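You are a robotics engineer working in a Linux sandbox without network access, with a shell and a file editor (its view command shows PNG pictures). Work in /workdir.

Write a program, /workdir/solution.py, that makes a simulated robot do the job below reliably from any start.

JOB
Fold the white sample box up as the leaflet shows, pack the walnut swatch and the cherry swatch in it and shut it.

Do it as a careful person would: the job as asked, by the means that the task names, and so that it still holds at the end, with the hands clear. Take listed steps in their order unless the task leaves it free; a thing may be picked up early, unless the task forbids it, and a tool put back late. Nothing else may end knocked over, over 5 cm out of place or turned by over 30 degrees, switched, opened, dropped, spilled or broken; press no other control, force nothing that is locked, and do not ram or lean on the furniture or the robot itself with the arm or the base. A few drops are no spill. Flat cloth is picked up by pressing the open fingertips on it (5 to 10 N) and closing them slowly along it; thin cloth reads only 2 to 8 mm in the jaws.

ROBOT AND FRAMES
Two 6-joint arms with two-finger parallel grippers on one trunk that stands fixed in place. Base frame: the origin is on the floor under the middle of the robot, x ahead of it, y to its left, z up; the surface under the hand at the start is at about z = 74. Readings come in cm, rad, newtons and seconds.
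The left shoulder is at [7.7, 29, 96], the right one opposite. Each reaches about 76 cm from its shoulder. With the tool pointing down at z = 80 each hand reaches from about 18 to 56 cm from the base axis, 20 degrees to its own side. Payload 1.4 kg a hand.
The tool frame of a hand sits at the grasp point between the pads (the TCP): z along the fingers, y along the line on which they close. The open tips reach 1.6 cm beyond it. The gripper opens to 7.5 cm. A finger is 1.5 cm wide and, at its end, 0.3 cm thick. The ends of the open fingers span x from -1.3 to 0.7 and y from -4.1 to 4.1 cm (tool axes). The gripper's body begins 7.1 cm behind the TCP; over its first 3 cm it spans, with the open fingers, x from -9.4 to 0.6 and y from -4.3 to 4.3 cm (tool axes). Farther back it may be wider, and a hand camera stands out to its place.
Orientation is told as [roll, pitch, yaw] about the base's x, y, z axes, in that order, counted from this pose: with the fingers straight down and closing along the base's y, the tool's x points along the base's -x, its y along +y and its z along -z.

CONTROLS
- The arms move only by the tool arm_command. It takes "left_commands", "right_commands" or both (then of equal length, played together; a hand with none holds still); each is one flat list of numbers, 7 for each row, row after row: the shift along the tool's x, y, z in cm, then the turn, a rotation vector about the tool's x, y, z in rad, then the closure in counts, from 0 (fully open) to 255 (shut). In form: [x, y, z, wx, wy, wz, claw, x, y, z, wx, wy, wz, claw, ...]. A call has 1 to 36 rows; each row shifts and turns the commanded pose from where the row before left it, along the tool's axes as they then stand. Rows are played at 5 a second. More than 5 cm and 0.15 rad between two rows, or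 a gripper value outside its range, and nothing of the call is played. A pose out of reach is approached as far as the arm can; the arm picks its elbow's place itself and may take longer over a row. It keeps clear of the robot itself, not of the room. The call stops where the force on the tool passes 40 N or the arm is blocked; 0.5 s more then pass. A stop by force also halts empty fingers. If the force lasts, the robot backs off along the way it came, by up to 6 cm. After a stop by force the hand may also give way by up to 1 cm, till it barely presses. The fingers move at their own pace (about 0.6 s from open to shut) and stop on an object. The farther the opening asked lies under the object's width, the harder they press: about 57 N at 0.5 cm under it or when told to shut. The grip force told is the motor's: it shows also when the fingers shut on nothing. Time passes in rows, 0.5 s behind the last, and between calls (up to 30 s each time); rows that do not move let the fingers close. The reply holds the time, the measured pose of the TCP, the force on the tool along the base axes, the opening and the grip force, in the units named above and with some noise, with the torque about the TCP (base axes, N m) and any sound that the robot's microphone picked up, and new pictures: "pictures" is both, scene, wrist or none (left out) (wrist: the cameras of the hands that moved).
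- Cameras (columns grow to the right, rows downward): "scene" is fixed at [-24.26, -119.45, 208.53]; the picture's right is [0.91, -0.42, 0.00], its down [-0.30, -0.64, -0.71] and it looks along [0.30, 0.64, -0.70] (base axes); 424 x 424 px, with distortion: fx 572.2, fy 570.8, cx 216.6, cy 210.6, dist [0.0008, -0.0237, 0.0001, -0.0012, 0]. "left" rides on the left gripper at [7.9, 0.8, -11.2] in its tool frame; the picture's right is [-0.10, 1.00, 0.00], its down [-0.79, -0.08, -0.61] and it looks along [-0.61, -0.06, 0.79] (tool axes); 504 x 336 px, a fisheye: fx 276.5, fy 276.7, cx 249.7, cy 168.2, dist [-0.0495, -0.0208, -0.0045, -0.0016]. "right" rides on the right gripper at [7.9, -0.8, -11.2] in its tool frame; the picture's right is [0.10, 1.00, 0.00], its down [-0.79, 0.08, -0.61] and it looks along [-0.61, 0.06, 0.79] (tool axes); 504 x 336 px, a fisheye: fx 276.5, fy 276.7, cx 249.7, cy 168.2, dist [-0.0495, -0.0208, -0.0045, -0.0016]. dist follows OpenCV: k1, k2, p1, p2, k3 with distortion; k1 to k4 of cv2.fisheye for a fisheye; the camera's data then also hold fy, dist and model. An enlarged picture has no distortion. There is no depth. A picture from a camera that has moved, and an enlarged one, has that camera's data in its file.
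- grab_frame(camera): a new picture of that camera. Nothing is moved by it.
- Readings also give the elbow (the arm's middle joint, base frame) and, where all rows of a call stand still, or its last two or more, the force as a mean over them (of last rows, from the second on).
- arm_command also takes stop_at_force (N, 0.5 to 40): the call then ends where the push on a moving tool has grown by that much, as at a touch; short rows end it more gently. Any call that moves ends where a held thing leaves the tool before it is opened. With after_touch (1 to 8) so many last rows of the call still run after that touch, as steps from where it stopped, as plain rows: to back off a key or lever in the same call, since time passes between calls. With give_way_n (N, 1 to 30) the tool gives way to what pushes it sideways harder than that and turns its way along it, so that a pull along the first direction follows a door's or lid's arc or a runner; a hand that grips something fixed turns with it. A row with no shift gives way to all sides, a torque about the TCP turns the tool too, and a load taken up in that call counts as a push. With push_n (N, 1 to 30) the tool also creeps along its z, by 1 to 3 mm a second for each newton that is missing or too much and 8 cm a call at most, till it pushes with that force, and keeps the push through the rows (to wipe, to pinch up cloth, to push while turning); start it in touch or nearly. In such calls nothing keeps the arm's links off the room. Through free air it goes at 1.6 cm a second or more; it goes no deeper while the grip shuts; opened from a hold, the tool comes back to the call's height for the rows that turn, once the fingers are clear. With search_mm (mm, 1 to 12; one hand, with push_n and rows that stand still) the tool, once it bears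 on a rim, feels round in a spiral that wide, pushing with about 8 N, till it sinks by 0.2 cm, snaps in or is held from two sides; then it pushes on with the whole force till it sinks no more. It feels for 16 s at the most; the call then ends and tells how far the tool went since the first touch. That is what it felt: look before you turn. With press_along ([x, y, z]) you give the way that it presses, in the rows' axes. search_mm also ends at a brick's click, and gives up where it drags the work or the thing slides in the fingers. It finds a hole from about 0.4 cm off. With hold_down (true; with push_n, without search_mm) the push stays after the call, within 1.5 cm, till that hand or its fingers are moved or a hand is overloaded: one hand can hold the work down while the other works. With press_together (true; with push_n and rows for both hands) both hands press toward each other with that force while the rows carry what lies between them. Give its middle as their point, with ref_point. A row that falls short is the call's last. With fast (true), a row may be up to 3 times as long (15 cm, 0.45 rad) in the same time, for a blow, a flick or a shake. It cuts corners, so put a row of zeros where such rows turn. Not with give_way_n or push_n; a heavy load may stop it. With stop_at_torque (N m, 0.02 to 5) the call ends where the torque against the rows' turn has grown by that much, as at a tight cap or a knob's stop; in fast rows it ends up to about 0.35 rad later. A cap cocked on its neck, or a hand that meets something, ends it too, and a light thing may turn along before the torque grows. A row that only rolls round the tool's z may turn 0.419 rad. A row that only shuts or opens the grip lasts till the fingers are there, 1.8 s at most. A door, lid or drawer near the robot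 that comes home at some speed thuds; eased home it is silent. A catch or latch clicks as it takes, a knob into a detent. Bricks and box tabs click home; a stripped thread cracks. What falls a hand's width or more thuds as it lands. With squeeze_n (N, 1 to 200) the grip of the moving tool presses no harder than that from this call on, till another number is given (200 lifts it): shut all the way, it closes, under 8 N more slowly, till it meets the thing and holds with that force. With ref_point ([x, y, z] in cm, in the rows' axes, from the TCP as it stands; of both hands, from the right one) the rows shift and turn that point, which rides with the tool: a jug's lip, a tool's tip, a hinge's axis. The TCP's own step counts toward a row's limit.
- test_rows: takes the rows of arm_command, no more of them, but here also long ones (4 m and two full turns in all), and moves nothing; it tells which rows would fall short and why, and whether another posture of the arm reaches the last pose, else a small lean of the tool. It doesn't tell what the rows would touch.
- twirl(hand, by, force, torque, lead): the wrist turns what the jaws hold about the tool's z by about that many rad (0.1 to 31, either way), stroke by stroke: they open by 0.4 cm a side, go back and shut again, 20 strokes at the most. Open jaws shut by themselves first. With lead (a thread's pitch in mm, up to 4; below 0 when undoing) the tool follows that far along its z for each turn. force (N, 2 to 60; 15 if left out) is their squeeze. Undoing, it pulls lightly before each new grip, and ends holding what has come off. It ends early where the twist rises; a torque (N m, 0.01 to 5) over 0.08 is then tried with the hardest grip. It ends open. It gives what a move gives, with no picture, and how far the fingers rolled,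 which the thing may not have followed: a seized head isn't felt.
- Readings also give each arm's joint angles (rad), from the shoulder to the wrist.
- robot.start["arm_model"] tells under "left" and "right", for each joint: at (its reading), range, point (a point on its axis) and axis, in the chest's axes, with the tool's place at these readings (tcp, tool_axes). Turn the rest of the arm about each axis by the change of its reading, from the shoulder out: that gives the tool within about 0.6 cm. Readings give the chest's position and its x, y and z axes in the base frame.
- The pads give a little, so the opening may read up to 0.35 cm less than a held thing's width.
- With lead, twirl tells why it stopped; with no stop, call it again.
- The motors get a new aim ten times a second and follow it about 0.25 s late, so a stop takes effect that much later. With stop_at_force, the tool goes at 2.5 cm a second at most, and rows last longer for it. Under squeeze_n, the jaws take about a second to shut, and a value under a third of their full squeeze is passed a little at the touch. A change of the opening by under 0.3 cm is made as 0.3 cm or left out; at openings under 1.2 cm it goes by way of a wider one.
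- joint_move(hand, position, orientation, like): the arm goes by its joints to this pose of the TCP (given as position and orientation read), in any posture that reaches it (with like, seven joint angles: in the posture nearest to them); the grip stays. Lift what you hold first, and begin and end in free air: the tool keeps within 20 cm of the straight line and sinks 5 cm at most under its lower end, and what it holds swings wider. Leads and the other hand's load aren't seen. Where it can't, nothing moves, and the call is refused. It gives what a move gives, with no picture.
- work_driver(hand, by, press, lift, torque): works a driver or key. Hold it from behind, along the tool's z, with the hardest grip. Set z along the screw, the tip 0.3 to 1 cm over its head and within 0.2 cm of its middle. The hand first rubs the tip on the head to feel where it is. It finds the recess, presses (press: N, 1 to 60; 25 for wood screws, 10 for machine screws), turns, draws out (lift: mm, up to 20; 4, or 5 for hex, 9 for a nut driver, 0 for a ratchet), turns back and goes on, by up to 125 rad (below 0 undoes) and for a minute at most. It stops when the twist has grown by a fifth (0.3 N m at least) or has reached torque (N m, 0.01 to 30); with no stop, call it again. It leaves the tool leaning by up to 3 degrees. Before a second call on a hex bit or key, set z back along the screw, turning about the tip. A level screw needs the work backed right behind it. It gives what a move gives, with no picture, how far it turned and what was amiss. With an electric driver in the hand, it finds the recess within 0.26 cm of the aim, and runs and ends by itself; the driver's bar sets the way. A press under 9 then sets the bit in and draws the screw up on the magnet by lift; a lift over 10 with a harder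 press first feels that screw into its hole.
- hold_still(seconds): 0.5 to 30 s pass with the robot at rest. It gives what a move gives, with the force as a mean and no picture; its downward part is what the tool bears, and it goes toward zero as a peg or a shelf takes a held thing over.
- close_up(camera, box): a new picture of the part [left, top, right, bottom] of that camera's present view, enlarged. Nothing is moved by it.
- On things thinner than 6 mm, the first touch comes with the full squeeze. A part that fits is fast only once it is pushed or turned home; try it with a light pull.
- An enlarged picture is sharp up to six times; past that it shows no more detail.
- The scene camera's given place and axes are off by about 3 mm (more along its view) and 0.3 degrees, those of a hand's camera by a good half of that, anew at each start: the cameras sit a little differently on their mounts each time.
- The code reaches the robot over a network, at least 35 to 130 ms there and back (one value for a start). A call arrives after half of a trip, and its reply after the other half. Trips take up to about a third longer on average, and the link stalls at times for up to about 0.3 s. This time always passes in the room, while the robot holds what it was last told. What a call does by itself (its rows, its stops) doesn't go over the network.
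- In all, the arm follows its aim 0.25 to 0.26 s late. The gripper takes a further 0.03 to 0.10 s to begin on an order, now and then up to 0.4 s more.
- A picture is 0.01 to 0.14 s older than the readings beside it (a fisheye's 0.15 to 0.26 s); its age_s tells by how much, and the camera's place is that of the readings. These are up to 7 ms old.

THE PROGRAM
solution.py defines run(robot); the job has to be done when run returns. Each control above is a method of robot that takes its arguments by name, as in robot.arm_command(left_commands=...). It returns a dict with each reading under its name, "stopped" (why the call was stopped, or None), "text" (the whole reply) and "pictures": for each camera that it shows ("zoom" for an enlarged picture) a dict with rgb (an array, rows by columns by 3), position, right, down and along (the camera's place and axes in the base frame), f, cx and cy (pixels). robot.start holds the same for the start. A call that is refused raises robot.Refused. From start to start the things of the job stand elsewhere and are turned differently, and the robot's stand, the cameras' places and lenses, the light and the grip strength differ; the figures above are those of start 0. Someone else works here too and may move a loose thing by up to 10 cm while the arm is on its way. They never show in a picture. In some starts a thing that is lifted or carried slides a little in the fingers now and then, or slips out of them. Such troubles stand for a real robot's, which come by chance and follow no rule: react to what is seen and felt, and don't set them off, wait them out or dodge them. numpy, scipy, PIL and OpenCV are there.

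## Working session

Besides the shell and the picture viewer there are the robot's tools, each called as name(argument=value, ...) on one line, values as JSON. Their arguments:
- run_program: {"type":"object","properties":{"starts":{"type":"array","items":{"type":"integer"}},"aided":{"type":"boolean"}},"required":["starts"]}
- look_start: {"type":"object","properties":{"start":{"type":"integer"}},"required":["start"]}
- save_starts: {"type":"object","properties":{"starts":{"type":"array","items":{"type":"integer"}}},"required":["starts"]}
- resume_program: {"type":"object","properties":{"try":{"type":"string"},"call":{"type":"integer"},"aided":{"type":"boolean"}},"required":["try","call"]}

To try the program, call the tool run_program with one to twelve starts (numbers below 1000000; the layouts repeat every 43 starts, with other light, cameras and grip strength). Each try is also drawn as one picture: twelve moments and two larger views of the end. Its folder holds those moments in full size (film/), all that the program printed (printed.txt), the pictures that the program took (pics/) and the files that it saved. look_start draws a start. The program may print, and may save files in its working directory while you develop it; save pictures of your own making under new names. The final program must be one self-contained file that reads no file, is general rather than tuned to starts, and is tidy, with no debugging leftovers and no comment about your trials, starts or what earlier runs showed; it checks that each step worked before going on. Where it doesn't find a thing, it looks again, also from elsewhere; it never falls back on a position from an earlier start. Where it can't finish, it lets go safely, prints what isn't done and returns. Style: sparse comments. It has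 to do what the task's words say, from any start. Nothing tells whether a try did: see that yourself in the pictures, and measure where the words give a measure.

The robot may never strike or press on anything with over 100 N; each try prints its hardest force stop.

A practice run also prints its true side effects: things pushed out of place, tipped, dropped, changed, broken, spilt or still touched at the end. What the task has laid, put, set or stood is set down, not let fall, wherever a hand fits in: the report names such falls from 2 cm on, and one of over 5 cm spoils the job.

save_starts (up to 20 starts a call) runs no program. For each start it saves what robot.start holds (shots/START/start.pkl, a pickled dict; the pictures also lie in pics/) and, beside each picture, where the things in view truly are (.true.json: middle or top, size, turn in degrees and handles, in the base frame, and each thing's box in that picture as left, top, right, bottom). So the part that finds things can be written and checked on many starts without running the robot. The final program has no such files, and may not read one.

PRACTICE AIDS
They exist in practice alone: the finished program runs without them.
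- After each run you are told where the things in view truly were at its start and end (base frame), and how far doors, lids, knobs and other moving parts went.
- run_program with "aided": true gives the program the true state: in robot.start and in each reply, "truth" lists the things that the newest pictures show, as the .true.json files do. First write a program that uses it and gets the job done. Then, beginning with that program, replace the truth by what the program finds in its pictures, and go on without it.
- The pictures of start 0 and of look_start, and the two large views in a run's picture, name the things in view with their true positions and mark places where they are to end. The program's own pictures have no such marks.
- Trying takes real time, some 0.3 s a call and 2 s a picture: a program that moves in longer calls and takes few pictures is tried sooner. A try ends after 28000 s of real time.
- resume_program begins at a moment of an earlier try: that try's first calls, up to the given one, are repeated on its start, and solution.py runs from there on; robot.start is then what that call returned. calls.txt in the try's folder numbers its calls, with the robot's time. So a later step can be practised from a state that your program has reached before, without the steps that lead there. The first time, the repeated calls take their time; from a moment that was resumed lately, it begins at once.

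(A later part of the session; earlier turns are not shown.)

run_program(starts=[0,5,6,7,8,10,12,13,14,15,16,17], aided=true)

```text
start 0: the program ran to its end; ended at 1678 s after 1085 calls; force stops 1, the hardest at 40 N; side effects: none; picture: runs/068_start0/film.png
truly, at the start (base frame, cm): white sample box middle [34.1, 13.0, 74.1], turned -25.0 degrees; walnut swatch middle [20.2, -18.3, 74.8], turned 130.0 degrees; white sample box inside top [34.1, 13.1, 74.3], turned -25.0 degrees; cherry swatch middle [42.5, -18.0, 74.8], turned 57.0 degrees; white sample box front wall middle [29.7, 3.4, 74.1], turned to -0.0 degrees (shut 90.0, open 0.0); white sample box left side middle [23.1, 17.9, 74.1], turned to 0.0 degrees (shut 90.0, open 0.0); white sample box wall top middle [28.6, 0.9, 74.1], turned to -0.0 degrees (shut 90.0, open 0.0); white sample box back wall middle [38.4, 22.5, 74.1], turned to -0.0 degrees (shut 90.0, open 0.0); white sample box left front ear middle [18.7, 8.2, 74.1], turned to -0.0 degrees (shut 90.0, open 0.0); white sample box inner wall middle [27.5, -1.5, 74.1], turned to 0.0 degrees (shut 90.0, open 0.0); white sample box right side middle [45.0, 8.0, 74.1], turned to 0.0 degrees (shut 90.0, open 0.0); white sample box left back ear middle [27.5, 27.5, 74.1], turned to 0.0 degrees (shut 90.0, open 0.0); white sample box right front ear middle [40.5, -1.8, 74.1], turned to -0.0 degrees (shut 90.0, open 0.0); white sample box right back ear middle [49.3, 17.5, 74.1], turned to 0.0 degrees (shut 90.0, open 0.0); white sample box lid middle [42.6, 31.6, 74.1], turned to 0.0 degrees (shut 90.0, open 0.0); white sample box left lid wing middle [32.7, 36.5, 74.1], turned to 0.0 degrees (shut 90.0, open 0.0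)
truly, at the end (base frame, cm): white sample box middle [39.5, 8.2, 74.2], turned 14.0 degrees; walnut swatch middle [47.1, -36.5, 74.8], turned -179.0 degrees; white sample box inside top [39.5, 8.3, 74.3], turned 14.0 degrees; cherry swatch middle [34.4, -36.8, 74.8], turned 2.0 degrees; white sample box lid flap middle [32.3, 37.4, 74.2], turned to 0.2 degrees (shut 90.0, open 0.0); white sample box lid middle [34.6, 28.1, 74.1], turned to 0.0 degrees (shut 90.0, open 0.0); white sample box left lid wing middle [23.9, 25.8, 74.2], turned to 0.4 degrees (shut 90.0, open 0.0); white sample box right lid wing middle [45.2, 31.0, 74.2], turned to 0.2 degrees (shut 90.0, open 0.0); white sample box back wall middle [37.0, 18.4, 74.2], turned to -0.0 degrees (shut 90.0, open 0.0); white sample box left back ear middle [30.8, 14.1, 76.5], turned to 89.1 degrees (shut 90.0, open 0.0); white sample box right back ear middle [44.4, 17.7, 76.5], turned to 85.5 degrees (shut 90.0, open 0.0); white sample box left side middle [30.1, 5.9, 76.5], turned to 89.2 degrees (shut 90.0, open 0.0); white sample box right side middle [48.9, 10.5, 76.5], turned to 89.2 degrees (shut 90.0, open 0.0); leaflet middle [67.6, 22.8, 87.3], turned -84.0 degrees; white sample box left front ear middle [34.8, -1.1, 76.5], turned to 89.6 degrees (shut 90.0, open 0.0); white sample box wall top middle [41.4, 0.6, 78.9], turned to 90.3 degrees (shut 90.0, open 0.0)
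truly, parts that move: white sample box front wall turns from 90 (shut) to 0 (open) degrees: -0 at the start, -0.3 to 90.7 on the way, 89.4 at the end; white sample box left side turns from 90 (shut) to 0 (open) degrees: 0 at the start, 0 to 153.6 on the way, 89.2 at the end; white sample box wall top turns from 90 (shut) to 0 (open) degrees: -0 at the start, -0.7 to 97.6 on the way, 90.3 at the end; white sample box back wall turns from 90 (shut) to 0 (open) degrees: -0 at the start, -1.6 to 2.2 on the way, -0 at the end; white sample box left front ear turns from 90 (shut) to 0 (open) degrees: -0 at the start, -45.7 to 172 on the way, 89.6 at the end; white sample box inner wall turns from 90 (shut) to 0 (open) degrees: 0 at the start, 0 to 108.4 on the way, 88.8 at the end; white sample box right side turns from 90 (shut) to 0 (open) degrees: 0 at the start, 0 to 153.4 on the way, 89.2 at the end; white sample box left back ear turns from 90 (shut) to 0 (open) degrees: 0 at the start, -54.5 to 172 on the way, 89.1 at the end
gave up in wings the far wing is out of reach

start 5: the program ran to its end; ended at 1504 s after 967 calls; force stops 2, the hardest at 40 N; side effects: none; picture: runs/068_start5/film.png
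truly, at the start (base frame, cm): white sample box middle [35.5, 24.1, 74.1], turned 38.0 degrees; walnut swatch middle [24.6, -10.4, 74.8], turned 90.0 degrees; white sample box inside top [35.4, 24.2, 74.3], turned 38.0 degrees; cherry swatch middle [38.0, -14.0, 74.8], turned -125.0 degrees; white sample box left front ear middle [32.5, 8.2, 74.1], turned to -0.0 degrees (shut 90.0, open 0.0); white sample box back wall middle [29.1, 32.4, 74.1], turned to -0.0 degrees (shut 90.0, open 0.0); white sample box left back ear middle [19.6, 25.1, 74.1], turned to 0.0 degrees (shut 90.0, open 0.0); white sample box left side middle [26.0, 16.7, 74.1], turned to 0.0 degrees (shut 90.0, open 0.0); white sample box lid middle [23.0, 40.3, 74.1], turned to -0.0 degrees (shut 90.0, open 0.0); white sample box right back ear middle [38.6, 39.7, 74.1], turned to 0.0 degrees (shut 90.0, open 0.0); white sample box left lid wing middle [14.1, 33.9, 74.1], turned to 0.0 degrees (shut 90.0, open 0.0); white sample box right side middle [45.0, 31.4, 74.1], turned to 0.0 degrees (shut 90.0, open 0.0); white sample box inner wall middle [45.2, 11.5, 74.1], turned to 0.0 degrees (shut 90.0, open 0.0); white sample box wall top middle [43.5, 13.6, 74.1], turned to -0.0 degrees (shut 90.0, open 0.0); white sample box front wall middle [41.9, 15.7, 74.1], turned to -0.0 degrees (shut 90.0, open 0.0); white sample box right lid wing middle [31.5, 47.3, 74.1], turned to 0.0 degrees (shut 90.0, open 0.0)
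truly, at the end (base frame, cm): white sample box middle [50.4, -7.7, 74.1], turned 23.0 degrees; walnut swatch middle [48.3, -34.7, 74.8], turned 0.0 degrees; white sample box inside top [50.3, -7.6, 74.3], turned 23.0 degrees; cherry swatch middle [34.9, -34.6, 74.8], turned -179.0 degrees; white sample box lid flap middle [40.3, 16.1, 85.0], turned to 68.5 degrees (shut 90.0, open 0.0); white sample box left front ear middle [47.3, -17.6, 76.5], turned to 89.6 degrees (shut 90.0, open 0.0); white sample box lid middle [42.9, 10.0, 79.7], turned to -0.2 degrees (shut 90.0, open 0.0); white sample box left side middle [41.5, -11.5, 76.5], turned to 89.7 degrees (shut 90.0, open 0.0); white sample box right lid wing middle [51.6, 13.1, 81.4], turned to 90.1 degrees (shut 90.0, open 0.0); white sample box left lid wing middle [34.6, 5.9, 81.4], turned to 89.2 degrees (shut 90.0, open 0.0); white sample box wall top middle [53.5, -14.9, 78.9], turned to 80.7 degrees (shut 90.0, open 0.0); white sample box front wall middle [53.6, -15.3, 76.5], turned to 89.5 degrees (shut 90.0, open 0.0); white sample box inner wall middle [53.3, -14.6, 76.7], turned to 98.3 degrees (shut 90.0, open 0.0); leaflet middle [66.7, 23.2, 87.3], turned -90.0 degrees; white sample box left back ear middle [40.9, -3.2, 76.5], turned to 88.7 degrees (shut 90.0, open 0.0)
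truly, parts that move: white sample box left front ear turns from 90 (shut) to 0 (open) degrees: -0 at the start, -78.9 to 172 on the way, 89.6 at the end; white sample box back wall turns from 90 (shut) to 0 (open) degrees: -0 at the start, -1.2 to 77 on the way, 26.7 at the end; white sample box left back ear turns from 90 (shut) to 0 (open) degrees: 0 at the start, -78.8 to 172 on the way, 88.7 at the end; white sample box left side turns from 90 (shut) to 0 (open) degrees: 0 at the start, 0 to 161.5 on the way, 89.7 at the end; white sample box lid turns from 90 (shut) to 0 (open) degrees: -0 at the start, -3.5 to 10.6 on the way, -0.2 at the end; white sample box right back ear turns from 90 (shut) to 0 (open) degrees: 0 at the start, -44.2 to 172 on the way, 90.1 at the end; white sample box left lid wing turns from 90 (shut) to 0 (open) degrees: 0 at the start, 0 to 172 on the way, 89.2 at the end; white sample box right side turns from 90 (shut) to 0 (open) degrees: 0 at the start, 0 to 151.7 on the way, 88.7 at the end
gave up in pack a swatch could not be carried

start 6: the program ran to its end; ended at 1066 s after 705 calls; force stops 1, the hardest at 40 N; side effects: none; picture: runs/068_start6/film.png
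truly, at the start (base frame, cm): white sample box middle [43.7, 19.5, 74.1], turned -18.0 degrees; walnut swatch middle [47.2, -23.7, 74.8], turned 53.0 degrees; white sample box inside top [43.7, 19.6, 74.3], turned -18.0 degrees; cherry swatch middle [58.4, -10.0, 74.8], turned 140.0 degrees; white sample box left front ear middle [28.9, 13.1, 74.1], turned to -0.0 degrees (shut 90.0, open 0.0); white sample box front wall middle [40.4, 9.5, 74.1], turned to -0.0 degrees (shut 90.0, open 0.0); white sample box wall top middle [39.5, 6.9, 74.1], turned to -0.0 degrees (shut 90.0, open 0.0); white sample box inner wall middle [38.7, 4.4, 74.1], turned to 0.0 degrees (shut 90.0, open 0.0); white sample box left side middle [32.3, 23.3, 74.1], turned to 0.0 degrees (shut 90.0, open 0.0); white sample box right front ear middle [51.7, 5.5, 74.1], turned to -0.0 degrees (shut 90.0, open 0.0); white sample box left back ear middle [35.6, 33.2, 74.1], turned to 0.0 degrees (shut 90.0, open 0.0); white sample box back wall middle [47.0, 29.5, 74.1], turned to -0.0 degrees (shut 90.0, open 0.0); white sample box right side middle [55.1, 15.7, 74.1], turned to 0.0 degrees (shut 90.0, open 0.0); white sample box right back ear middle [58.4, 25.6, 74.1], turned to 0.0 degrees (shut 90.0, open 0.0); white sample box left lid wing middle [39.9, 42.7, 74.1], turned to 0.0 degrees (shut 90.0, open 0.0); white sample box lid middle [50.2, 38.9, 74.1], turned to 0.0 degrees (shut 90.0, open 0.0)
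truly, at the end (base frame, cm): white sample box middle [39.4, -10.7, 74.1], turned 13.0 degrees; walnut swatch middle [50.5, -36.8, 74.8], turned 1.0 degrees; white sample box inside top [39.4, -10.5, 74.3], turned 13.0 degrees; cherry swatch middle [49.0, -28.0, 74.8], turned -178.0 degrees; white sample box left front ear middle [34.7, -19.9, 76.5], turned to 89.6 degrees (shut 90.0, open 0.0); white sample box wall top middle [41.3, -18.3, 78.8], turned to 94.2 degrees (shut 90.0, open 0.0); white sample box lid flap middle [32.4, 18.5, 74.2], turned to 0.6 degrees (shut 90.0, open 0.0); white sample box front wall middle [41.3, -18.7, 76.5], turned to 89.4 degrees (shut 90.0, open 0.0); white sample box inner wall middle [41.2, -18.0, 76.5], turned to 85.0 degrees (shut 90.0, open 0.0); white sample box left side middle [30.0, -13.0, 76.5], turned to 89.7 degrees (shut 90.0, open 0.0); white sample box right front ear middle [47.8, -16.8, 76.5], turned to 89.6 degrees (shut 90.0, open 0.0); white sample box lid middle [34.6, 9.3, 74.1], turned to -0.0 degrees (shut 90.0, open 0.0); white sample box right lid wing middle [45.3, 12.1, 74.2], turned to 0.0 degrees (shut 90.0, open 0.0); white sample box left lid wing middle [23.9, 7.0, 74.2], turned to 0.3 degrees (shut 90.0, open 0.0); white sample box left back ear middle [30.7, -4.5, 76.5], turned to 85.6 degrees (shut 90.0, open 0.0); white sample box right side middle [48.8, -8.4, 76.5], turned to 89.7 degrees (shut 90.0, open 0.0)
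truly, parts that move: white sample box left front ear turns from 90 (shut) to 0 (open) degrees: -0 at the start, -66.8 to 172 on the way, 89.6 at the end; white sample box front wall turns from 90 (shut) to 0 (open) degrees: -0 at the start, -0.4 to 90.7 on the way, 89.4 at the end; white sample box wall top turns from 90 (shut) to 0 (open) degrees: -0 at the start, -1 to 97.9 on the way, 94.2 at the end; white sample box inner wall turns from 90 (shut) to 0 (open) degrees: 0 at the start, 0 to 110.2 on the way, 85 at the end; white sample box left side turns from 90 (shut) to 0 (open) degrees: 0 at the start, 0 to 157.3 on the way, 89.7 at the end; white sample box right front ear turns from 90 (shut) to 0 (open) degrees: -0 at the start, -70.2 to 172 on the way, 89.6 at the end; white sample box left back ear turns from 90 (shut) to 0 (open) degrees: 0 at the start, -58.5 to 172 on the way, 85.6 at the end; white sample box back wall turns from 90 (shut) to 0 (open) degrees: -0 at the start, -0.5 to 0.6 on the way, -0 at the end
gave up in wings the far wing would not stay folded

start 7: the program ran to its end; ended at 1708 s after 1120 calls; force stops 2, the hardest at 41 N; side effects: none; picture: runs/068_start7/film.png
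truly, at the start (base frame, cm): white sample box middle [40.9, 9.3, 74.1], turned -18.0 degrees; walnut swatch middle [34.1, -21.2, 74.8], turned 62.0 degrees; white sample box inside top [41.0, 9.5, 74.3], turned -18.0 degrees; cherry swatch middle [57.4, -14.9, 74.8], turned -67.0 degrees; white sample box left side middle [29.5, 13.0, 74.1], turned to 0.0 degrees (shut 90.0, open 0.0); white sample box left front ear middle [26.2, 2.8, 74.1], turned to -0.0 degrees (shut 90.0, open 0.0); white sample box front wall middle [37.7, -0.7, 74.1], turned to -0.0 degrees (shut 90.0, open 0.0); white sample box wall top middle [36.8, -3.3, 74.1], turned to -0.0 degrees (shut 90.0, open 0.0); white sample box left back ear middle [32.7, 22.9, 74.1], turned to 0.0 degrees (shut 90.0, open 0.0); white sample box inner wall middle [36.0, -5.8, 74.1], turned to 0.0 degrees (shut 90.0, open 0.0); white sample box back wall middle [44.1, 19.3, 74.1], turned to -0.0 degrees (shut 90.0, open 0.0); white sample box right side middle [52.3, 5.6, 74.1], turned to 0.0 degrees (shut 90.0, open 0.0); white sample box right front ear middle [49.0, -4.6, 74.1], turned to -0.0 degrees (shut 90.0, open 0.0); white sample box left lid wing middle [36.8, 32.5, 74.1], turned to 0.0 degrees (shut 90.0, open 0.0); white sample box right back ear middle [55.5, 15.6, 74.1], turned to 0.0 degrees (shut 90.0, open 0.0); white sample box lid middle [47.2, 28.8, 74.1], turned to 0.0 degrees (shut 90.0, open 0.0)
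truly, at the end (base frame, cm): white sample box middle [41.5, -29.1, 74.1], turned 14.0 degrees; walnut swatch middle [37.0, -28.4, 75.1], turned 101.0 degrees; white sample box inside top [41.5, -28.9, 74.3], turned 14.0 degrees; cherry swatch middle [44.7, -26.8, 75.1], turned 102.0 degrees; white sample box left front ear middle [37.0, -38.3, 76.4], turned to 89.6 degrees (shut 90.0, open 0.0); white sample box left side middle [32.2, -31.4, 76.5], turned to 91.6 degrees (shut 90.0, open 0.0); white sample box wall top middle [43.4, -36.7, 78.8], turned to 90.9 degrees (shut 90.0, open 0.0); white sample box left lid wing middle [30.5, -22.8, 85.6], turned to 89.5 degrees (shut 90.0, open 0.0); white sample box front wall middle [43.5, -37.1, 76.5], turned to 89.4 degrees (shut 90.0, open 0.0); white sample box inner wall middle [43.3, -36.4, 76.5], turned to 88.2 degrees (shut 90.0, open 0.0); white sample box lid flap middle [39.6, -21.2, 92.9], turned to 90.1 degrees (shut 90.0, open 0.0); white sample box left back ear middle [32.9, -23.1, 76.4], turned to 88.4 degrees (shut 90.0, open 0.0); white sample box lid middle [39.0, -18.8, 85.4], turned to 43.2 degrees (shut 90.0, open 0.0); white sample box right front ear middle [49.9, -35.1, 76.4], turned to 89.6 degrees (shut 90.0, open 0.0); white sample box back wall middle [39.2, -19.7, 76.0], turned to 50.8 degrees (shut 90.0, open 0.0); white sample box right side middle [50.8, -26.8, 76.5], turned to 91.6 degrees (shut 90.0, open 0.0)
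truly, parts that move: white sample box left side turns from 90 (shut) to 0 (open) degrees: 0 at the start, 0 to 157.2 on the way, 91.6 at the end; white sample box left front ear turns from 90 (shut) to 0 (open) degrees: -0 at the start, -66.3 to 170.6 on the way, 89.6 at the end; white sample box front wall turns from 90 (shut) to 0 (open) degrees: -0 at the start, -0.2 to 90.6 on the way, 89.4 at the end; white sample box wall top turns from 90 (shut) to 0 (open) degrees: -0 at the start, -0.5 to 97.7 on the way, 90.9 at the end; white sample box left back ear turns from 90 (shut) to 0 (open) degrees: 0 at the start, -58 to 172 on the way, 88.4 at the end; white sample box inner wall turns from 90 (shut) to 0 (open) degrees: 0 at the start, 0 to 109.8 on the way, 88.2 at the end; white sample box back wall turns from 90 (shut) to 0 (open) degrees: -0 at the start, -1.2 to 90.5 on the way, 50.8 at the end; white sample box right side turns from 90 (shut) to 0 (open) degrees: 0 at the start, 0 to 152.2 on the way, 91.6 at the end
gave up in lid the lid is out of reach

start 8: the program ran to its end; ended at 1702 s after 1068 calls; force stops 2, the hardest at 40 N; side effects: none; picture: runs/068_start8/film.png
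truly, at the start (base frame, cm): white sample box middle [37.5, -1.7, 74.1], turned -7.0 degrees; walnut swatch middle [33.0, -30.0, 74.8], turned -140.0 degrees; white sample box inside top [37.5, -1.5, 74.3], turned -7.0 degrees; cherry swatch middle [59.9, -26.9, 74.8], turned 103.0 degrees; white sample box lid flap middle [40.9, 28.2, 74.1], turned to 0.0 degrees (shut 90.0, open 0.0); white sample box inner wall middle [35.6, -17.4, 74.1], turned to 0.0 degrees (shut 90.0, open 0.0); white sample box wall top middle [35.9, -14.8, 74.1], turned to -0.0 degrees (shut 90.0, open 0.0); white sample box front wall middle [36.3, -12.1, 74.1], turned to -0.0 degrees (shut 90.0, open 0.0); white sample box left lid wing middle [28.9, 20.3, 74.1], turned to 0.0 degrees (shut 90.0, open 0.0); white sample box left front ear middle [24.3, -11.0, 74.1], turned to -0.0 degrees (shut 90.0, open 0.0); white sample box lid middle [39.8, 18.7, 74.1], turned to 0.0 degrees (shut 90.0, open 0.0); white sample box right front ear middle [48.2, -13.7, 74.1], turned to -0.0 degrees (shut 90.0, open 0.0); white sample box left side middle [25.5, -0.3, 74.1], turned to 0.0 degrees (shut 90.0, open 0.0); white sample box left back ear middle [26.8, 10.1, 74.1], turned to 0.0 degrees (shut 90.0, open 0.0); white sample box right lid wing middle [50.8, 17.7, 74.1], turned to 0.0 degrees (shut 90.0, open 0.0); white sample box right side middle [49.4, -3.1, 74.1], turned to 0.0 degrees (shut 90.0, open 0.0)
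truly, at the end (base frame, cm): white sample box middle [51.3, -11.6, 74.1], turned 40.0 degrees; walnut swatch middle [47.3, -13.7, 75.1], turned -50.0 degrees; white sample box inside top [51.2, -11.5, 74.3], turned 40.0 degrees; cherry swatch middle [53.3, -8.8, 75.1], turned 129.0 degrees; white sample box left side middle [43.9, -17.8, 76.5], turned to 89.6 degrees (shut 90.0, open 0.0); white sample box left front ear middle [51.1, -21.9, 76.5], turned to 89.6 degrees (shut 90.0, open 0.0); white sample box left back ear middle [40.8, -10.0, 76.5], turned to 88.7 degrees (shut 90.0, open 0.0); white sample box lid flap middle [35.7, 7.1, 87.2], turned to 53.2 degrees (shut 90.0, open 0.0); white sample box wall top middle [56.3, -17.6, 78.9], turned to 87.0 degrees (shut 90.0, open 0.0); white sample box front wall middle [56.5, -17.9, 76.5], turned to 89.4 degrees (shut 90.0, open 0.0); white sample box inner wall middle [56.1, -17.3, 76.6], turned to 92.1 degrees (shut 90.0, open 0.0); white sample box left lid wing middle [32.9, -4.0, 82.0], turned to 89.2 degrees (shut 90.0, open 0.0); white sample box right lid wing middle [47.8, 8.8, 81.6], turned to 49.1 degrees (shut 90.0, open 0.0); white sample box lid middle [39.4, 2.7, 80.4], turned to 23.6 degrees (shut 90.0, open 0.0); white sample box back wall middle [44.6, -3.6, 74.8], turned to 16.3 degrees (shut 90.0, open 0.0); white sample box right front ear middle [61.5, -13.3, 76.6], turned to 89.6 degrees (shut 90.0, open 0.0)
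truly, parts that move: white sample box lid flap turns from 90 (shut) to 0 (open) degrees: 0 at the start, 0 to 106.7 on the way, 53.2 at the end; white sample box inner wall turns from 90 (shut) to 0 (open) degrees: 0 at the start, 0 to 109.1 on the way, 92.1 at the end; white sample box wall top turns from 90 (shut) to 0 (open) degrees: -0 at the start, -0.6 to 97.8 on the way, 87 at the end; white sample box front wall turns from 90 (shut) to 0 (open) degrees: -0 at the start, -0.3 to 90.8 on the way, 89.4 at the end; white sample box left lid wing turns from 90 (shut) to 0 (open) degrees: 0 at the start, 0 to 172 on the way, 89.2 at the end; white sample box left front ear turns from 90 (shut) to 0 (open) degrees: -0 at the start, -66.9 to 166 on the way, 89.6 at the end; white sample box lid turns from 90 (shut) to 0 (open) degrees: 0 at the start, -2.3 to 62.1 on the way, 23.6 at the end; white sample box right front ear turns from 90 (shut) to 0 (open) degrees: -0 at the start, -55.6 to 172 on the way, 89.6 at the end
gave up in lid the lid is out of reach

start 10: the program ran to its end; ended at 1806 s after 1165 calls; force stops 3, the hardest at 46 N; side effects: none; picture: runs/068_start10/film.png
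truly, at the start (base frame, cm): white sample box middle [34.1, 3.8, 74.1], turned -5.0 degrees; walnut swatch middle [30.0, -24.7, 74.8], turned 166.0 degrees; white sample box inside top [34.1, 4.0, 74.3], turned -5.0 degrees; cherry swatch middle [59.6, -24.0, 74.8], turned -180.0 degrees; white sample box left side middle [22.1, 4.8, 74.1], turned to 0.0 degrees (shut 90.0, open 0.0); white sample box left back ear middle [23.0, 15.2, 74.1], turned to 0.0 degrees (shut 90.0, open 0.0); white sample box left front ear middle [21.2, -5.9, 74.1], turned to -0.0 degrees (shut 90.0, open 0.0); white sample box back wall middle [34.9, 14.3, 74.1], turned to -0.0 degrees (shut 90.0, open 0.0); white sample box front wall middle [33.2, -6.7, 74.1], turned to -0.0 degrees (shut 90.0, open 0.0); white sample box inner wall middle [32.8, -12.0, 74.1], turned to 0.0 degrees (shut 90.0, open 0.0); white sample box wall top middle [33.0, -9.4, 74.1], turned to -0.0 degrees (shut 90.0, open 0.0); white sample box right front ear middle [45.2, -7.9, 74.1], turned to -0.0 degrees (shut 90.0, open 0.0); white sample box right side middle [46.0, 2.8, 74.1], turned to 0.0 degrees (shut 90.0, open 0.0); white sample box left lid wing middle [24.8, 25.5, 74.1], turned to 0.0 degrees (shut 90.0, open 0.0); white sample box right back ear middle [46.9, 13.3, 74.1], turned to 0.0 degrees (shut 90.0, open 0.0); white sample box lid middle [35.7, 24.3, 74.1], turned to 0.0 degrees (shut 90.0, open 0.0)
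truly, at the end (base frame, cm): white sample box middle [41.4, -17.4, 74.1], turned 55.0 degrees; walnut swatch middle [44.2, -14.7, 75.1], turned -37.0 degrees; white sample box inside top [41.3, -17.3, 74.3], turned 55.0 degrees; cherry swatch middle [40.1, -20.9, 75.1], turned -28.0 degrees; white sample box left lid wing middle [28.2, -19.6, 85.5], turned to 85.6 degrees (shut 90.0, open 0.0); white sample box left side middle [35.9, -25.3, 76.5], turned to 89.8 degrees (shut 90.0, open 0.0); white sample box left front ear middle [44.0, -27.4, 76.5], turned to 89.6 degrees (shut 90.0, open 0.0); white sample box left back ear middle [30.9, -18.6, 76.5], turned to 88.8 degrees (shut 90.0, open 0.0); white sample box wall top middle [47.9, -21.9, 78.8], turned to 91.5 degrees (shut 90.0, open 0.0); white sample box lid flap middle [33.7, -12.0, 92.6], turned to 98.9 degrees (shut 90.0, open 0.0); white sample box inner wall middle [47.5, -21.7, 76.5], turned to 87.7 degrees (shut 90.0, open 0.0); white sample box front wall middle [48.1, -22.1, 76.5], turned to 89.4 degrees (shut 90.0, open 0.0); white sample box lid middle [32.1, -10.9, 85.2], turned to 43.7 degrees (shut 90.0, open 0.0); white sample box back wall middle [33.4, -11.8, 75.9], turned to 46.5 degrees (shut 90.0, open 0.0); white sample box right front ear middle [51.7, -16.4, 76.5], turned to 89.6 degrees (shut 90.0, open 0.0); white sample box right back ear middle [39.1, -7.2, 76.5], turned to 91.2 degrees (shut 90.0, open 0.0)
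truly, parts that move: white sample box left side turns from 90 (shut) to 0 (open) degrees: 0 at the start, 0 to 154.9 on the way, 89.8 at the end; white sample box left back ear turns from 90 (shut) to 0 (open) degrees: 0 at the start, -58.9 to 172 on the way, 88.8 at the end; white sample box left front ear turns from 90 (shut) to 0 (open) degrees: -0 at the start, -50.7 to 172 on the way, 89.6 at the end; white sample box back wall turns from 90 (shut) to 0 (open) degrees: -0 at the start, -1.7 to 90.5 on the way, 46.5 at the end; white sample box front wall turns from 90 (shut) to 0 (open) degrees: -0 at the start, -0.3 to 90.6 on the way, 89.4 at the end; white sample box inner wall turns from 90 (shut) to 0 (open) degrees: 0 at the start, 0 to 109.5 on the way, 87.7 at the end; white sample box wall top turns from 90 (shut) to 0 (open) degrees: -0 at the start, -0.7 to 97.8 on the way, 91.5 at the end; white sample box right front ear turns from 90 (shut) to 0 (open) degrees: -0 at the start, -77.8 to 172 on the way, 89.6 at the end
finished

start 12: the program ran to its end; ended at 1412 s after 828 calls; force stops 0; side effects: none; picture: runs/068_start12/film.png
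truly, at the start (base frame, cm): white sample box middle [28.2, 6.1, 74.1], turned -6.0 degrees; walnut swatch middle [35.7, -20.2, 74.8], turned 55.0 degrees; white sample box inside top [28.2, 6.2, 74.3], turned -6.0 degrees; cherry swatch middle [48.6, -20.9, 74.8], turned 146.0 degrees; white sample box front wall middle [27.1, -4.4, 74.1], turned to -0.0 degrees (shut 90.0, open 0.0); white sample box back wall middle [29.3, 16.6, 74.1], turned to -0.0 degrees (shut 90.0, open 0.0); white sample box left side middle [16.2, 7.3, 74.1], turned to 0.0 degrees (shut 90.0, open 0.0); white sample box wall top middle [26.9, -7.1, 74.1], turned to -0.0 degrees (shut 90.0, open 0.0); white sample box right side middle [40.2, 4.9, 74.1], turned to 0.0 degrees (shut 90.0, open 0.0); white sample box inner wall middle [26.6, -9.7, 74.1], turned to 0.0 degrees (shut 90.0, open 0.0); white sample box left front ear middle [15.2, -3.4, 74.1], turned to -0.0 degrees (shut 90.0, open 0.0); white sample box left back ear middle [17.3, 17.7, 74.1], turned to 0.0 degrees (shut 90.0, open 0.0); white sample box right front ear middle [39.1, -5.8, 74.1], turned to -0.0 degrees (shut 90.0, open 0.0); white sample box right back ear middle [41.2, 15.3, 74.1], turned to 0.0 degrees (shut 90.0, open 0.0); white sample box lid middle [30.3, 26.5, 74.1], turned to 0.0 degrees (shut 90.0, open 0.0); white sample box left lid wing middle [19.3, 27.9, 74.1], turned to 0.0 degrees (shut 90.0, open 0.0)
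truly, at the end (base frame, cm): white sample box middle [53.4, -11.5, 74.1], turned 57.0 degrees; walnut swatch middle [55.8, -9.7, 75.1], turned 144.0 degrees; white sample box inside top [53.2, -11.4, 74.3], turned 57.0 degrees; cherry swatch middle [51.9, -16.8, 75.1], turned 145.0 degrees; white sample box left lid wing middle [37.8, -12.5, 85.4], turned to 89.5 degrees (shut 90.0, open 0.0); white sample box left side middle [48.1, -19.6, 76.5], turned to 89.4 degrees (shut 90.0, open 0.0); white sample box left back ear middle [42.9, -13.1, 76.5], turned to 86.9 degrees (shut 90.0, open 0.0); white sample box left front ear middle [56.3, -21.4, 76.5], turned to 89.6 degrees (shut 90.0, open 0.0); white sample box lid flap middle [40.9, -3.5, 92.2], turned to 95.5 degrees (shut 90.0, open 0.0); white sample box lid middle [41.4, -3.8, 84.6], turned to 28.4 degrees (shut 90.0, open 0.0); white sample box right lid wing middle [47.9, 3.3, 85.4], turned to 79.0 degrees (shut 90.0, open 0.0); white sample box back wall middle [45.0, -6.1, 75.7], turned to 42.3 degrees (shut 90.0, open 0.0); white sample box wall top middle [60.0, -15.7, 78.8], turned to 91.7 degrees (shut 90.0, open 0.0); white sample box inner wall middle [59.7, -15.5, 76.5], turned to 87.5 degrees (shut 90.0, open 0.0); white sample box front wall middle [60.3, -15.9, 76.5], turned to 89.4 degrees (shut 90.0, open 0.0)
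truly, parts that move: white sample box front wall turns from 90 (shut) to 0 (open) degrees: -0 at the start, -0.2 to 90.6 on the way, 89.4 at the end; white sample box back wall turns from 90 (shut) to 0 (open) degrees: -0 at the start, -1.8 to 90.6 on the way, 42.3 at the end; white sample box left side turns from 90 (shut) to 0 (open) degrees: 0 at the start, 0 to 154.6 on the way, 89.4 at the end; white sample box wall top turns from 90 (shut) to 0 (open) degrees: -0 at the start, -0.3 to 97.4 on the way, 91.7 at the end; white sample box right side turns from 90 (shut) to 0 (open) degrees: 0 at the start, 0 to 161.3 on the way, 89.3 at the end; white sample box inner wall turns from 90 (shut) to 0 (open) degrees: 0 at the start, 0 to 109.6 on the way, 87.5 at the end; white sample box left front ear turns from 90 (shut) to 0 (open) degrees: -0 at the start, -50.3 to 172 on the way, 89.6 at the end; white sample box left back ear turns from 90 (shut) to 0 (open) degrees: 0 at the start, -58 to 172 on the way, 86.9 at the end
gave up in lid the box cannot be made out

start 13: the program ran to its end; ended at 1685 s after 978 calls; force stops 1, the hardest at 48 N; side effects: none; picture: runs/068_start13/film.png
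truly, at the start (base frame, cm): white sample box middle [34.1, 25.3, 74.1], turned -2.0 degrees; walnut swatch middle [32.4, -2.4, 74.8], turned 87.0 degrees; white sample box inside top [34.1, 25.5, 74.3], turned -2.0 degrees; cherry swatch middle [45.3, -9.1, 74.8], turned -22.0 degrees; white sample box back wall middle [34.4, 35.8, 74.1], turned to -0.0 degrees (shut 90.0, open 0.0); white sample box right side middle [46.1, 25.0, 74.1], turned to 0.0 degrees (shut 90.0, open 0.0); white sample box right back ear middle [46.3, 35.4, 74.1], turned to 0.0 degrees (shut 90.0, open 0.0); white sample box left side middle [22.0, 25.6, 74.1], turned to 0.0 degrees (shut 90.0, open 0.0); white sample box left back ear middle [22.4, 36.1, 74.1], turned to 0.0 degrees (shut 90.0, open 0.0); white sample box lid middle [34.6, 45.8, 74.1], turned to 0.0 degrees (shut 90.0, open 0.0); white sample box front wall middle [33.8, 14.8, 74.1], turned to -0.0 degrees (shut 90.0, open 0.0); white sample box right lid wing middle [45.6, 45.8, 74.1], turned to 0.0 degrees (shut 90.0, open 0.0); white sample box right front ear middle [45.8, 14.2, 74.1], turned to -0.0 degrees (shut 90.0, open 0.0); white sample box wall top middle [33.7, 12.1, 74.1], turned to -0.0 degrees (shut 90.0, open 0.0); white sample box left lid wing middle [23.6, 46.4, 74.1], turned to 0.0 degrees (shut 90.0, open 0.0); white sample box inner wall middle [33.6, 9.4, 74.1], turned to 0.0 degrees (shut 90.0, open 0.0)
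truly, at the end (base frame, cm): white sample box middle [29.7, -30.5, 74.1], turned -23.0 degrees; walnut swatch middle [26.5, -29.5, 75.1], turned 70.0 degrees; white sample box inside top [29.8, -30.3, 74.3], turned -23.0 degrees; cherry swatch middle [33.8, -31.4, 75.1], turned 70.0 degrees; white sample box wall top middle [26.6, -37.7, 78.8], turned to 92.3 degrees (shut 90.0, open 0.0); white sample box front wall middle [26.5, -38.0, 76.5], turned to 89.4 degrees (shut 90.0, open 0.0); white sample box inner wall middle [26.7, -37.3, 76.5], turned to 86.8 degrees (shut 90.0, open 0.0); white sample box right front ear middle [32.7, -40.3, 76.5], turned to 89.6 degrees (shut 90.0, open 0.0); white sample box left front ear middle [20.5, -35.0, 76.4], turned to 89.6 degrees (shut 90.0, open 0.0); white sample box right side middle [38.5, -34.3, 76.5], turned to 90.9 degrees (shut 90.0, open 0.0); white sample box left side middle [20.9, -26.7, 76.5], turned to 91.3 degrees (shut 90.0, open 0.0); white sample box right back ear middle [39.2, -26.1, 76.5], turned to 90.4 degrees (shut 90.0, open 0.0); white sample box left back ear middle [26.4, -20.5, 76.4], turned to 88.8 degrees (shut 90.0, open 0.0); white sample box back wall middle [33.8, -20.9, 74.9], turned to 18.5 degrees (shut 90.0, open 0.0); white sample box right lid wing middle [44.6, -19.3, 83.0], turned to 88.6 degrees (shut 90.0, open 0.0); white sample box lid middle [36.6, -14.5, 81.6], turned to 33.1 degrees (shut 90.0, open 0.0)
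truly, parts that move: white sample box back wall turns from 90 (shut) to 0 (open) degrees: -0 at the start, -1.1 to 90.5 on the way, 18.5 at the end; white sample box right side turns from 90 (shut) to 0 (open) degrees: 0 at the start, 0 to 157.7 on the way, 90.9 at the end; white sample box right back ear turns from 90 (shut) to 0 (open) degrees: 0 at the start, -60.1 to 172 on the way, 90.4 at the end; white sample box left side turns from 90 (shut) to 0 (open) degrees: 0 at the start, 0 to 152.9 on the way, 91.3 at the end; white sample box left back ear turns from 90 (shut) to 0 (open) degrees: 0 at the start, -52.4 to 172 on the way, 88.8 at the end; white sample box lid turns from 90 (shut) to 0 (open) degrees: 0 at the start, -3.2 to 81.2 on the way, 33.1 at the end; white sample box front wall turns from 90 (shut) to 0 (open) degrees: -0 at the start, -0.3 to 90.7 on the way, 89.4 at the end; white sample box right lid wing turns from 90 (shut) to 0 (open) degrees: 0 at the start, 0 to 172 on the way, 88.6 at the end
gave up in lid the lid is out of reach

start 14: the program ran to its end; ended at 1382 s after 877 calls; force stops 0; side effects: none; picture: runs/068_start14/film.png
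truly, at the start (base frame, cm): white sample box middle [26.1, 15.4, 74.1], turned 25.0 degrees; walnut swatch middle [21.5, -15.6, 74.8], turned 142.0 degrees; white sample box inside top [26.0, 15.6, 74.3], turned 25.0 degrees; cherry swatch middle [37.2, -13.2, 74.8], turned -108.0 degrees; white sample box front wall middle [30.6, 5.9, 74.1], turned to -0.0 degrees (shut 90.0, open 0.0); white sample box wall top middle [31.7, 3.4, 74.1], turned to -0.0 degrees (shut 90.0, open 0.0); white sample box right front ear middle [41.5, 10.7, 74.1], turned to -0.0 degrees (shut 90.0, open 0.0); white sample box right side middle [37.0, 20.5, 74.1], turned to 0.0 degrees (shut 90.0, open 0.0); white sample box inner wall middle [32.8, 1.0, 74.1], turned to -0.0 degrees (shut 90.0, open 0.0); white sample box left front ear middle [19.8, 0.6, 74.1], turned to -0.0 degrees (shut 90.0, open 0.0); white sample box left side middle [15.2, 10.3, 74.1], turned to 0.0 degrees (shut 90.0, open 0.0); white sample box back wall middle [21.7, 24.9, 74.1], turned to -0.0 degrees (shut 90.0, open 0.0); white sample box right back ear middle [32.6, 30.0, 74.1], turned to 0.0 degrees (shut 90.0, open 0.0); white sample box lid middle [17.4, 34.0, 74.1], turned to -0.0 degrees (shut 90.0, open 0.0); white sample box right lid wing middle [27.3, 38.9, 74.1], turned to 0.0 degrees (shut 90.0, open 0.0); leaflet middle [58.2, 34.7, 87.3], turned -78.0 degrees
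truly, at the end (base frame, cm): white sample box middle [47.4, -8.2, 74.1], turned 31.0 degrees; walnut swatch middle [43.9, -12.3, 75.1], turned -59.0 degrees; white sample box inside top [47.3, -8.1, 74.3], turned 31.0 degrees; cherry swatch middle [56.1, -18.7, 74.8], turned 175.0 degrees; white sample box lid flap middle [34.2, 14.0, 85.9], turned to 53.9 degrees (shut 90.0, open 0.0); leaflet middle [58.2, 34.7, 87.3], turned -78.0 degrees; white sample box left front ear middle [45.6, -18.4, 76.6], turned to 89.6 degrees (shut 90.0, open 0.0); white sample box left side middle [39.1, -13.2, 76.5], turned to 88.9 degrees (shut 90.0, open 0.0); white sample box right lid wing middle [45.9, 12.2, 82.0], turned to 91.4 degrees (shut 90.0, open 0.0); white sample box lid middle [37.7, 8.1, 80.2], turned to -0.8 degrees (shut 90.0, open 0.0); white sample box wall top middle [51.4, -15.0, 78.9], turned to 85.0 degrees (shut 90.0, open 0.0); white sample box front wall middle [51.6, -15.2, 76.5], turned to 89.4 degrees (shut 90.0, open 0.0); white sample box inner wall middle [51.2, -14.6, 76.6], turned to 94.1 degrees (shut 90.0, open 0.0); white sample box left lid wing middle [30.1, 2.8, 82.0], turned to 89.6 degrees (shut 90.0, open 0.0); white sample box left back ear middle [37.3, -5.0, 76.5], turned to 88.1 degrees (shut 90.0, open 0.0); white sample box right front ear middle [57.2, -11.5, 76.6], turned to 89.6 degrees (shut 90.0, open 0.0)
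truly, parts that move: white sample box front wall turns from 90 (shut) to 0 (open) degrees: -0 at the start, -0.4 to 90.6 on the way, 89.4 at the end; white sample box wall top turns from 90 (shut) to 0 (open) degrees: -0 at the start, -0.9 to 97.1 on the way, 85 at the end; white sample box right front ear turns from 90 (shut) to 0 (open) degrees: -0 at the start, -77.4 to 172 on the way, 89.6 at the end; white sample box right side turns from 90 (shut) to 0 (open) degrees: 0 at the start, 0 to 161 on the way, 88.9 at the end; white sample box inner wall turns from 90 (shut) to 0 (open) degrees: -0 at the start, -0 to 107.2 on the way, 94.1 at the end; white sample box left front ear turns from 90 (shut) to 0 (open) degrees: -0 at the start, -45.6 to 172 on the way, 89.6 at the end; white sample box left side turns from 90 (shut) to 0 (open) degrees: 0 at the start, 0 to 153.2 on the way, 88.9 at the end; white sample box back wall turns from 90 (shut) to 0 (open) degrees: -0 at the start, -1.6 to 89.5 on the way, 29.9 at the end
gave up in pack a swatch could not be carried

start 15: the program ran to its end; ended at 1392 s after 875 calls; force stops 1, the hardest at 40 N; side effects: none; picture: runs/068_start15/film.png
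truly, at the start (base frame, cm): white sample box middle [48.0, 12.0, 74.1], turned -7.0 degrees; walnut swatch middle [45.1, -23.4, 74.8], turned -33.0 degrees; white sample box inside top [48.1, 12.1, 74.3], turned -7.0 degrees; cherry swatch middle [59.5, -16.1, 74.8], turned -135.0 degrees; white sample box left lid wing middle [39.7, 34.0, 74.1], turned to 0.0 degrees (shut 90.0, open 0.0); white sample box lid flap middle [51.8, 41.8, 74.1], turned to 0.0 degrees (shut 90.0, open 0.0); white sample box lid middle [50.6, 32.3, 74.1], turned to 0.0 degrees (shut 90.0, open 0.0); white sample box left back ear middle [37.4, 23.8, 74.1], turned to 0.0 degrees (shut 90.0, open 0.0); white sample box back wall middle [49.3, 22.4, 74.1], turned to -0.0 degrees (shut 90.0, open 0.0); white sample box right lid wing middle [61.5, 31.3, 74.1], turned to 0.0 degrees (shut 90.0, open 0.0); white sample box left side middle [36.1, 13.4, 74.1], turned to 0.0 degrees (shut 90.0, open 0.0)
truly, at the end (base frame, cm): white sample box middle [47.2, -6.0, 74.1], turned 18.0 degrees; walnut swatch middle [43.8, -30.6, 74.8], turned -23.0 degrees; white sample box inside top [47.2, -5.8, 74.3], turned 18.0 degrees; cherry swatch middle [50.7, -20.9, 74.8], turned -177.0 degrees; white sample box lid flap middle [39.3, 18.4, 85.4], turned to 68.7 degrees (shut 90.0, open 0.0); white sample box left front ear middle [43.2, -15.5, 76.5], turned to 89.6 degrees (shut 90.0, open 0.0); white sample box wall top middle [49.7, -13.5, 78.9], turned to 90.3 degrees (shut 90.0, open 0.0); white sample box front wall middle [49.8, -13.8, 76.5], turned to 89.4 degrees (shut 90.0, open 0.0); white sample box left side middle [38.0, -9.0, 76.5], turned to 89.2 degrees (shut 90.0, open 0.0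); white sample box inner wall middle [49.6, -13.1, 76.5], turned to 88.8 degrees (shut 90.0, open 0.0); white sample box lid middle [41.3, 12.2, 79.9], turned to -0.1 degrees (shut 90.0, open 0.0); white sample box left lid wing middle [32.7, 8.8, 81.7], turned to 89.3 degrees (shut 90.0, open 0.0); white sample box right lid wing middle [50.1, 14.5, 81.6], turned to 93.4 degrees (shut 90.0, open 0.0); white sample box right front ear middle [56.1, -11.3, 76.5], turned to 89.6 degrees (shut 90.0, open 0.0); white sample box left back ear middle [38.1, -0.7, 76.5], turned to 88.3 degrees (shut 90.0, open 0.0); white sample box back wall middle [44.1, 3.8, 75.3], turned to 27.8 degrees (shut 90.0, open 0.0)
truly, parts that move: white sample box left lid wing turns from 90 (shut) to 0 (open) degrees: 0 at the start, 0 to 172 on the way, 89.3 at the end; white sample box lid flap turns from 90 (shut) to 0 (open) degrees: 0 at the start, 0 to 131.7 on the way, 68.7 at the end; white sample box lid turns from 90 (shut) to 0 (open) degrees: 0 at the start, -3.5 to 10.1 on the way, -0.1 at the end; white sample box left back ear turns from 90 (shut) to 0 (open) degrees: 0 at the start, -78.1 to 172 on the way, 88.3 at the end; white sample box back wall turns from 90 (shut) to 0 (open) degrees: -0 at the start, -1 to 78.6 on the way, 27.8 at the end; white sample box right lid wing turns from 90 (shut) to 0 (open) degrees: 0 at the start, 0 to 172 on the way, 93.4 at the end; white sample box left side turns from 90 (shut) to 0 (open) degrees: 0 at the start, 0 to 161 on the way, 89.2 at the end; white sample box left front ear turns from 90 (shut) to 0 (open) degrees: -0 at the start, -78.2 to 172 on the way, 89.6 at the end
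gave up in pack a swatch could not be carried

start 16: the program ran to its end; ended at 622 s after 392 calls; force stops 1, the hardest at 42 N; side effects: none; picture: runs/068_start16/film.png
truly, at the start (base frame, cm): white sample box middle [37.8, 3.7, 74.1], turned -4.0 degrees; walnut swatch middle [24.0, -32.3, 74.8], turned -159.0 degrees; white sample box inside top [37.8, 3.8, 74.3], turned -4.0 degrees; cherry swatch middle [40.2, -25.6, 74.8], turned 27.0 degrees; white sample box lid flap middle [39.6, 33.7, 74.1], turned to 0.0 degrees (shut 90.0, open 0.0); white sample box left lid wing middle [28.1, 25.2, 74.1], turned to 0.0 degrees (shut 90.0, open 0.0); white sample box lid middle [39.1, 24.2, 74.1], turned to 0.0 degrees (shut 90.0, open 0.0); white sample box inner wall middle [36.8, -12.2, 74.1], turned to 0.0 degrees (shut 90.0, open 0.0); white sample box wall top middle [37.0, -9.5, 74.1], turned to -0.0 degrees (shut 90.0, open 0.0); white sample box left front ear middle [25.1, -6.3, 74.1], turned to -0.0 degrees (shut 90.0, open 0.0); white sample box left back ear middle [26.5, 14.9, 74.1], turned to 0.0 degrees (shut 90.0, open 0.0); white sample box right lid wing middle [50.1, 23.8, 74.1], turned to 0.0 degrees (shut 90.0, open 0.0); white sample box front wall middle [37.1, -6.8, 74.1], turned to -0.0 degrees (shut 90.0, open 0.0); white sample box back wall middle [38.4, 14.2, 74.1], turned to -0.0 degrees (shut 90.0, open 0.0); white sample box right front ear middle [49.1, -7.8, 74.1], turned to -0.0 degrees (shut 90.0, open 0.0); white sample box right back ear middle [50.4, 13.4, 74.1], turned to 0.0 degrees (shut 90.0, open 0.0)
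truly, at the end (base frame, cm): white sample box middle [31.0, 22.4, 74.2], turned -9.0 degrees; walnut swatch middle [24.0, -32.3, 74.8], turned -159.0 degrees; white sample box inside top [31.0, 22.5, 74.3], turned -9.0 degrees; cherry swatch middle [50.6, -35.9, 74.8], turned 3.0 degrees; white sample box lid middle [34.0, 42.7, 74.1], turned to 0.0 degrees (shut 90.0, open 0.0); white sample box left lid wing middle [23.1, 44.6, 74.2], turned to 0.2 degrees (shut 90.0, open 0.0); white sample box left back ear middle [25.0, 31.2, 76.7], turned to 88.4 degrees (shut 90.0, open 0.0); white sample box back wall middle [32.5, 32.8, 74.2], turned to -0.0 degrees (shut 90.0, open 0.0); white sample box lid flap middle [35.4, 52.1, 74.2], turned to 0.3 degrees (shut 90.0, open 0.0); white sample box right back ear middle [39.2, 29.0, 76.7], turned to 91.5 degrees (shut 90.0, open 0.0); white sample box right lid wing middle [44.9, 41.3, 74.2], turned to 0.1 degrees (shut 90.0, open 0.0); white sample box left side middle [21.2, 23.8, 76.5], turned to 85.7 degrees (shut 90.0, open 0.0); white sample box right side middle [40.7, 20.9, 76.5], turned to 85.4 degrees (shut 90.0, open 0.0); white sample box left front ear middle [18.2, 13.8, 76.4], turned to -31.8 degrees (shut 90.0, open 0.0); white sample box right front ear middle [37.0, 11.7, 76.7], turned to 51.7 degrees (shut 90.0, open 0.0); white sample box front wall middle [29.4, 11.9, 74.2], turned to 0.0 degrees (shut 90.0, open 0.0)
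truly, parts that move: white sample box lid flap turns from 90 (shut) to 0 (open) degrees: 0 at the start, 0 to 0.4 on the way, 0.3 at the end; white sample box left lid wing turns from 90 (shut) to 0 (open) degrees: 0 at the start, 0 to 0.2 on the way, 0.2 at the end; white sample box lid turns from 90 (shut) to 0 (open) degrees: 0 at the start, -0.6 to 0.2 on the way, 0 at the end; white sample box inner wall turns from 90 (shut) to 0 (open) degrees: 0 at the start, 0 to 32.9 on the way, 11.1 at the end; white sample box wall top turns from 90 (shut) to 0 (open) degrees: -0 at the start, -0.4 to 9.2 on the way, 0.2 at the end; white sample box left front ear turns from 90 (shut) to 0 (open) degrees: -0 at the start, -65.9 to 0.1 on the way, -31.8 at the end; white sample box left back ear turns from 90 (shut) to 0 (open) degrees: 0 at the start, -57.8 to 172 on the way, 88.4 at the end; white sample box right lid wing turns from 90 (shut) to 0 (open) degrees: 0 at the start, 0 to 0.2 on the way, 0.1 at the end
gave up in ears the far front ear would not stay folded

start 17: the program ran to its end; ended at 952 s after 580 calls; force stops 0; side effects: none; picture: runs/068_start17/film.png
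truly, at the start (base frame, cm): white sample box middle [36.6, 11.7, 74.1], turned -7.0 degrees; walnut swatch middle [25.5, -19.9, 74.8], turned 129.0 degrees; white sample box inside top [36.7, 11.9, 74.3], turned -7.0 degrees; cherry swatch middle [40.2, -22.7, 74.8], turned -127.0 degrees; white sample box left side middle [24.7, 13.1, 74.1], turned to 0.0 degrees (shut 90.0, open 0.0); white sample box left front ear middle [23.5, 2.5, 74.1], turned to -0.0 degrees (shut 90.0, open 0.0); white sample box inner wall middle [34.8, -4.0, 74.1], turned to 0.0 degrees (shut 90.0, open 0.0); white sample box front wall middle [35.4, 1.3, 74.1], turned to -0.0 degrees (shut 90.0, open 0.0); white sample box left back ear middle [25.9, 23.5, 74.1], turned to 0.0 degrees (shut 90.0, open 0.0); white sample box wall top middle [35.1, -1.4, 74.1], turned to -0.0 degrees (shut 90.0, open 0.0); white sample box back wall middle [37.9, 22.2, 74.1], turned to -0.0 degrees (shut 90.0, open 0.0); white sample box right front ear middle [47.3, -0.3, 74.1], turned to -0.0 degrees (shut 90.0, open 0.0); white sample box right side middle [48.6, 10.3, 74.1], turned to 0.0 degrees (shut 90.0, open 0.0); white sample box left lid wing middle [28.1, 33.7, 74.1], turned to 0.0 degrees (shut 90.0, open 0.0); white sample box lid middle [39.0, 32.1, 74.1], turned to 0.0 degrees (shut 90.0, open 0.0); white sample box right back ear middle [49.8, 20.7, 74.1], turned to 0.0 degrees (shut 90.0, open 0.0)
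truly, at the end (base frame, cm): white sample box middle [38.6, 14.2, 74.1], turned -5.0 degrees; walnut swatch middle [46.0, -37.0, 74.8], turned -180.0 degrees; white sample box inside top [38.7, 14.4, 74.3], turned -5.0 degrees; cherry swatch middle [31.9, -36.7, 74.8], turned -176.0 degrees; white sample box left lid wing middle [29.3, 35.9, 74.2], turned to 0.3 degrees (shut 90.0, open 0.0); white sample box lid flap middle [41.0, 44.2, 74.2], turned to 0.5 degrees (shut 90.0, open 0.0); white sample box lid middle [40.3, 34.7, 74.2], turned to -0.0 degrees (shut 90.0, open 0.0); white sample box left back ear middle [32.1, 22.6, 76.7], turned to 88.5 degrees (shut 90.0, open 0.0); white sample box back wall middle [39.5, 24.7, 74.2], turned to 0.0 degrees (shut 90.0, open 0.0); white sample box right lid wing middle [51.3, 34.1, 74.2], turned to 0.4 degrees (shut 90.0, open 0.0); white sample box right back ear middle [46.5, 21.5, 76.8], turned to 88.5 degrees (shut 90.0, open 0.0); white sample box left side middle [28.8, 15.0, 76.5], turned to 85.2 degrees (shut 90.0, open 0.0); white sample box right side middle [48.5, 13.4, 76.5], turned to 83.6 degrees (shut 90.0, open 0.0); white sample box left front ear middle [31.1, 6.9, 76.7], turned to 88.9 degrees (shut 90.0, open 0.0); leaflet middle [65.5, 24.8, 87.3], turned -93.0 degrees; white sample box front wall middle [37.8, 4.0, 75.3], turned to 29.8 degrees (shut 90.0, open 0.0)
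truly, parts that move: white sample box left side turns from 90 (shut) to 0 (open) degrees: 0 at the start, 0 to 152.8 on the way, 85.2 at the end; white sample box left front ear turns from 90 (shut) to 0 (open) degrees: -0 at the start, -44.3 to 172 on the way, 88.9 at the end; white sample box inner wall turns from 90 (shut) to 0 (open) degrees: 0 at the start, 0 to 132.6 on the way, 71.1 at the end; white sample box front wall turns from 90 (shut) to 0 (open) degrees: -0 at the start, -0.2 to 90.6 on the way, 29.8 at the end; white sample box left back ear turns from 90 (shut) to 0 (open) degrees: 0 at the start, -51.9 to 172 on the way, 88.5 at the end; white sample box wall top turns from 90 (shut) to 0 (open) degrees: -0 at the start, -0.6 to 32.5 on the way, 13.9 at the end; white sample box back wall turns from 90 (shut) to 0 (open) degrees: -0 at the start, -1.3 to 8.6 on the way, 0 at the end; white sample box right front ear turns from 90 (shut) to 0 (open) degrees: -0 at the start, -78.4 to 172 on the way, 74.2 at the end
gave up in front the front wall would not stay folded
```

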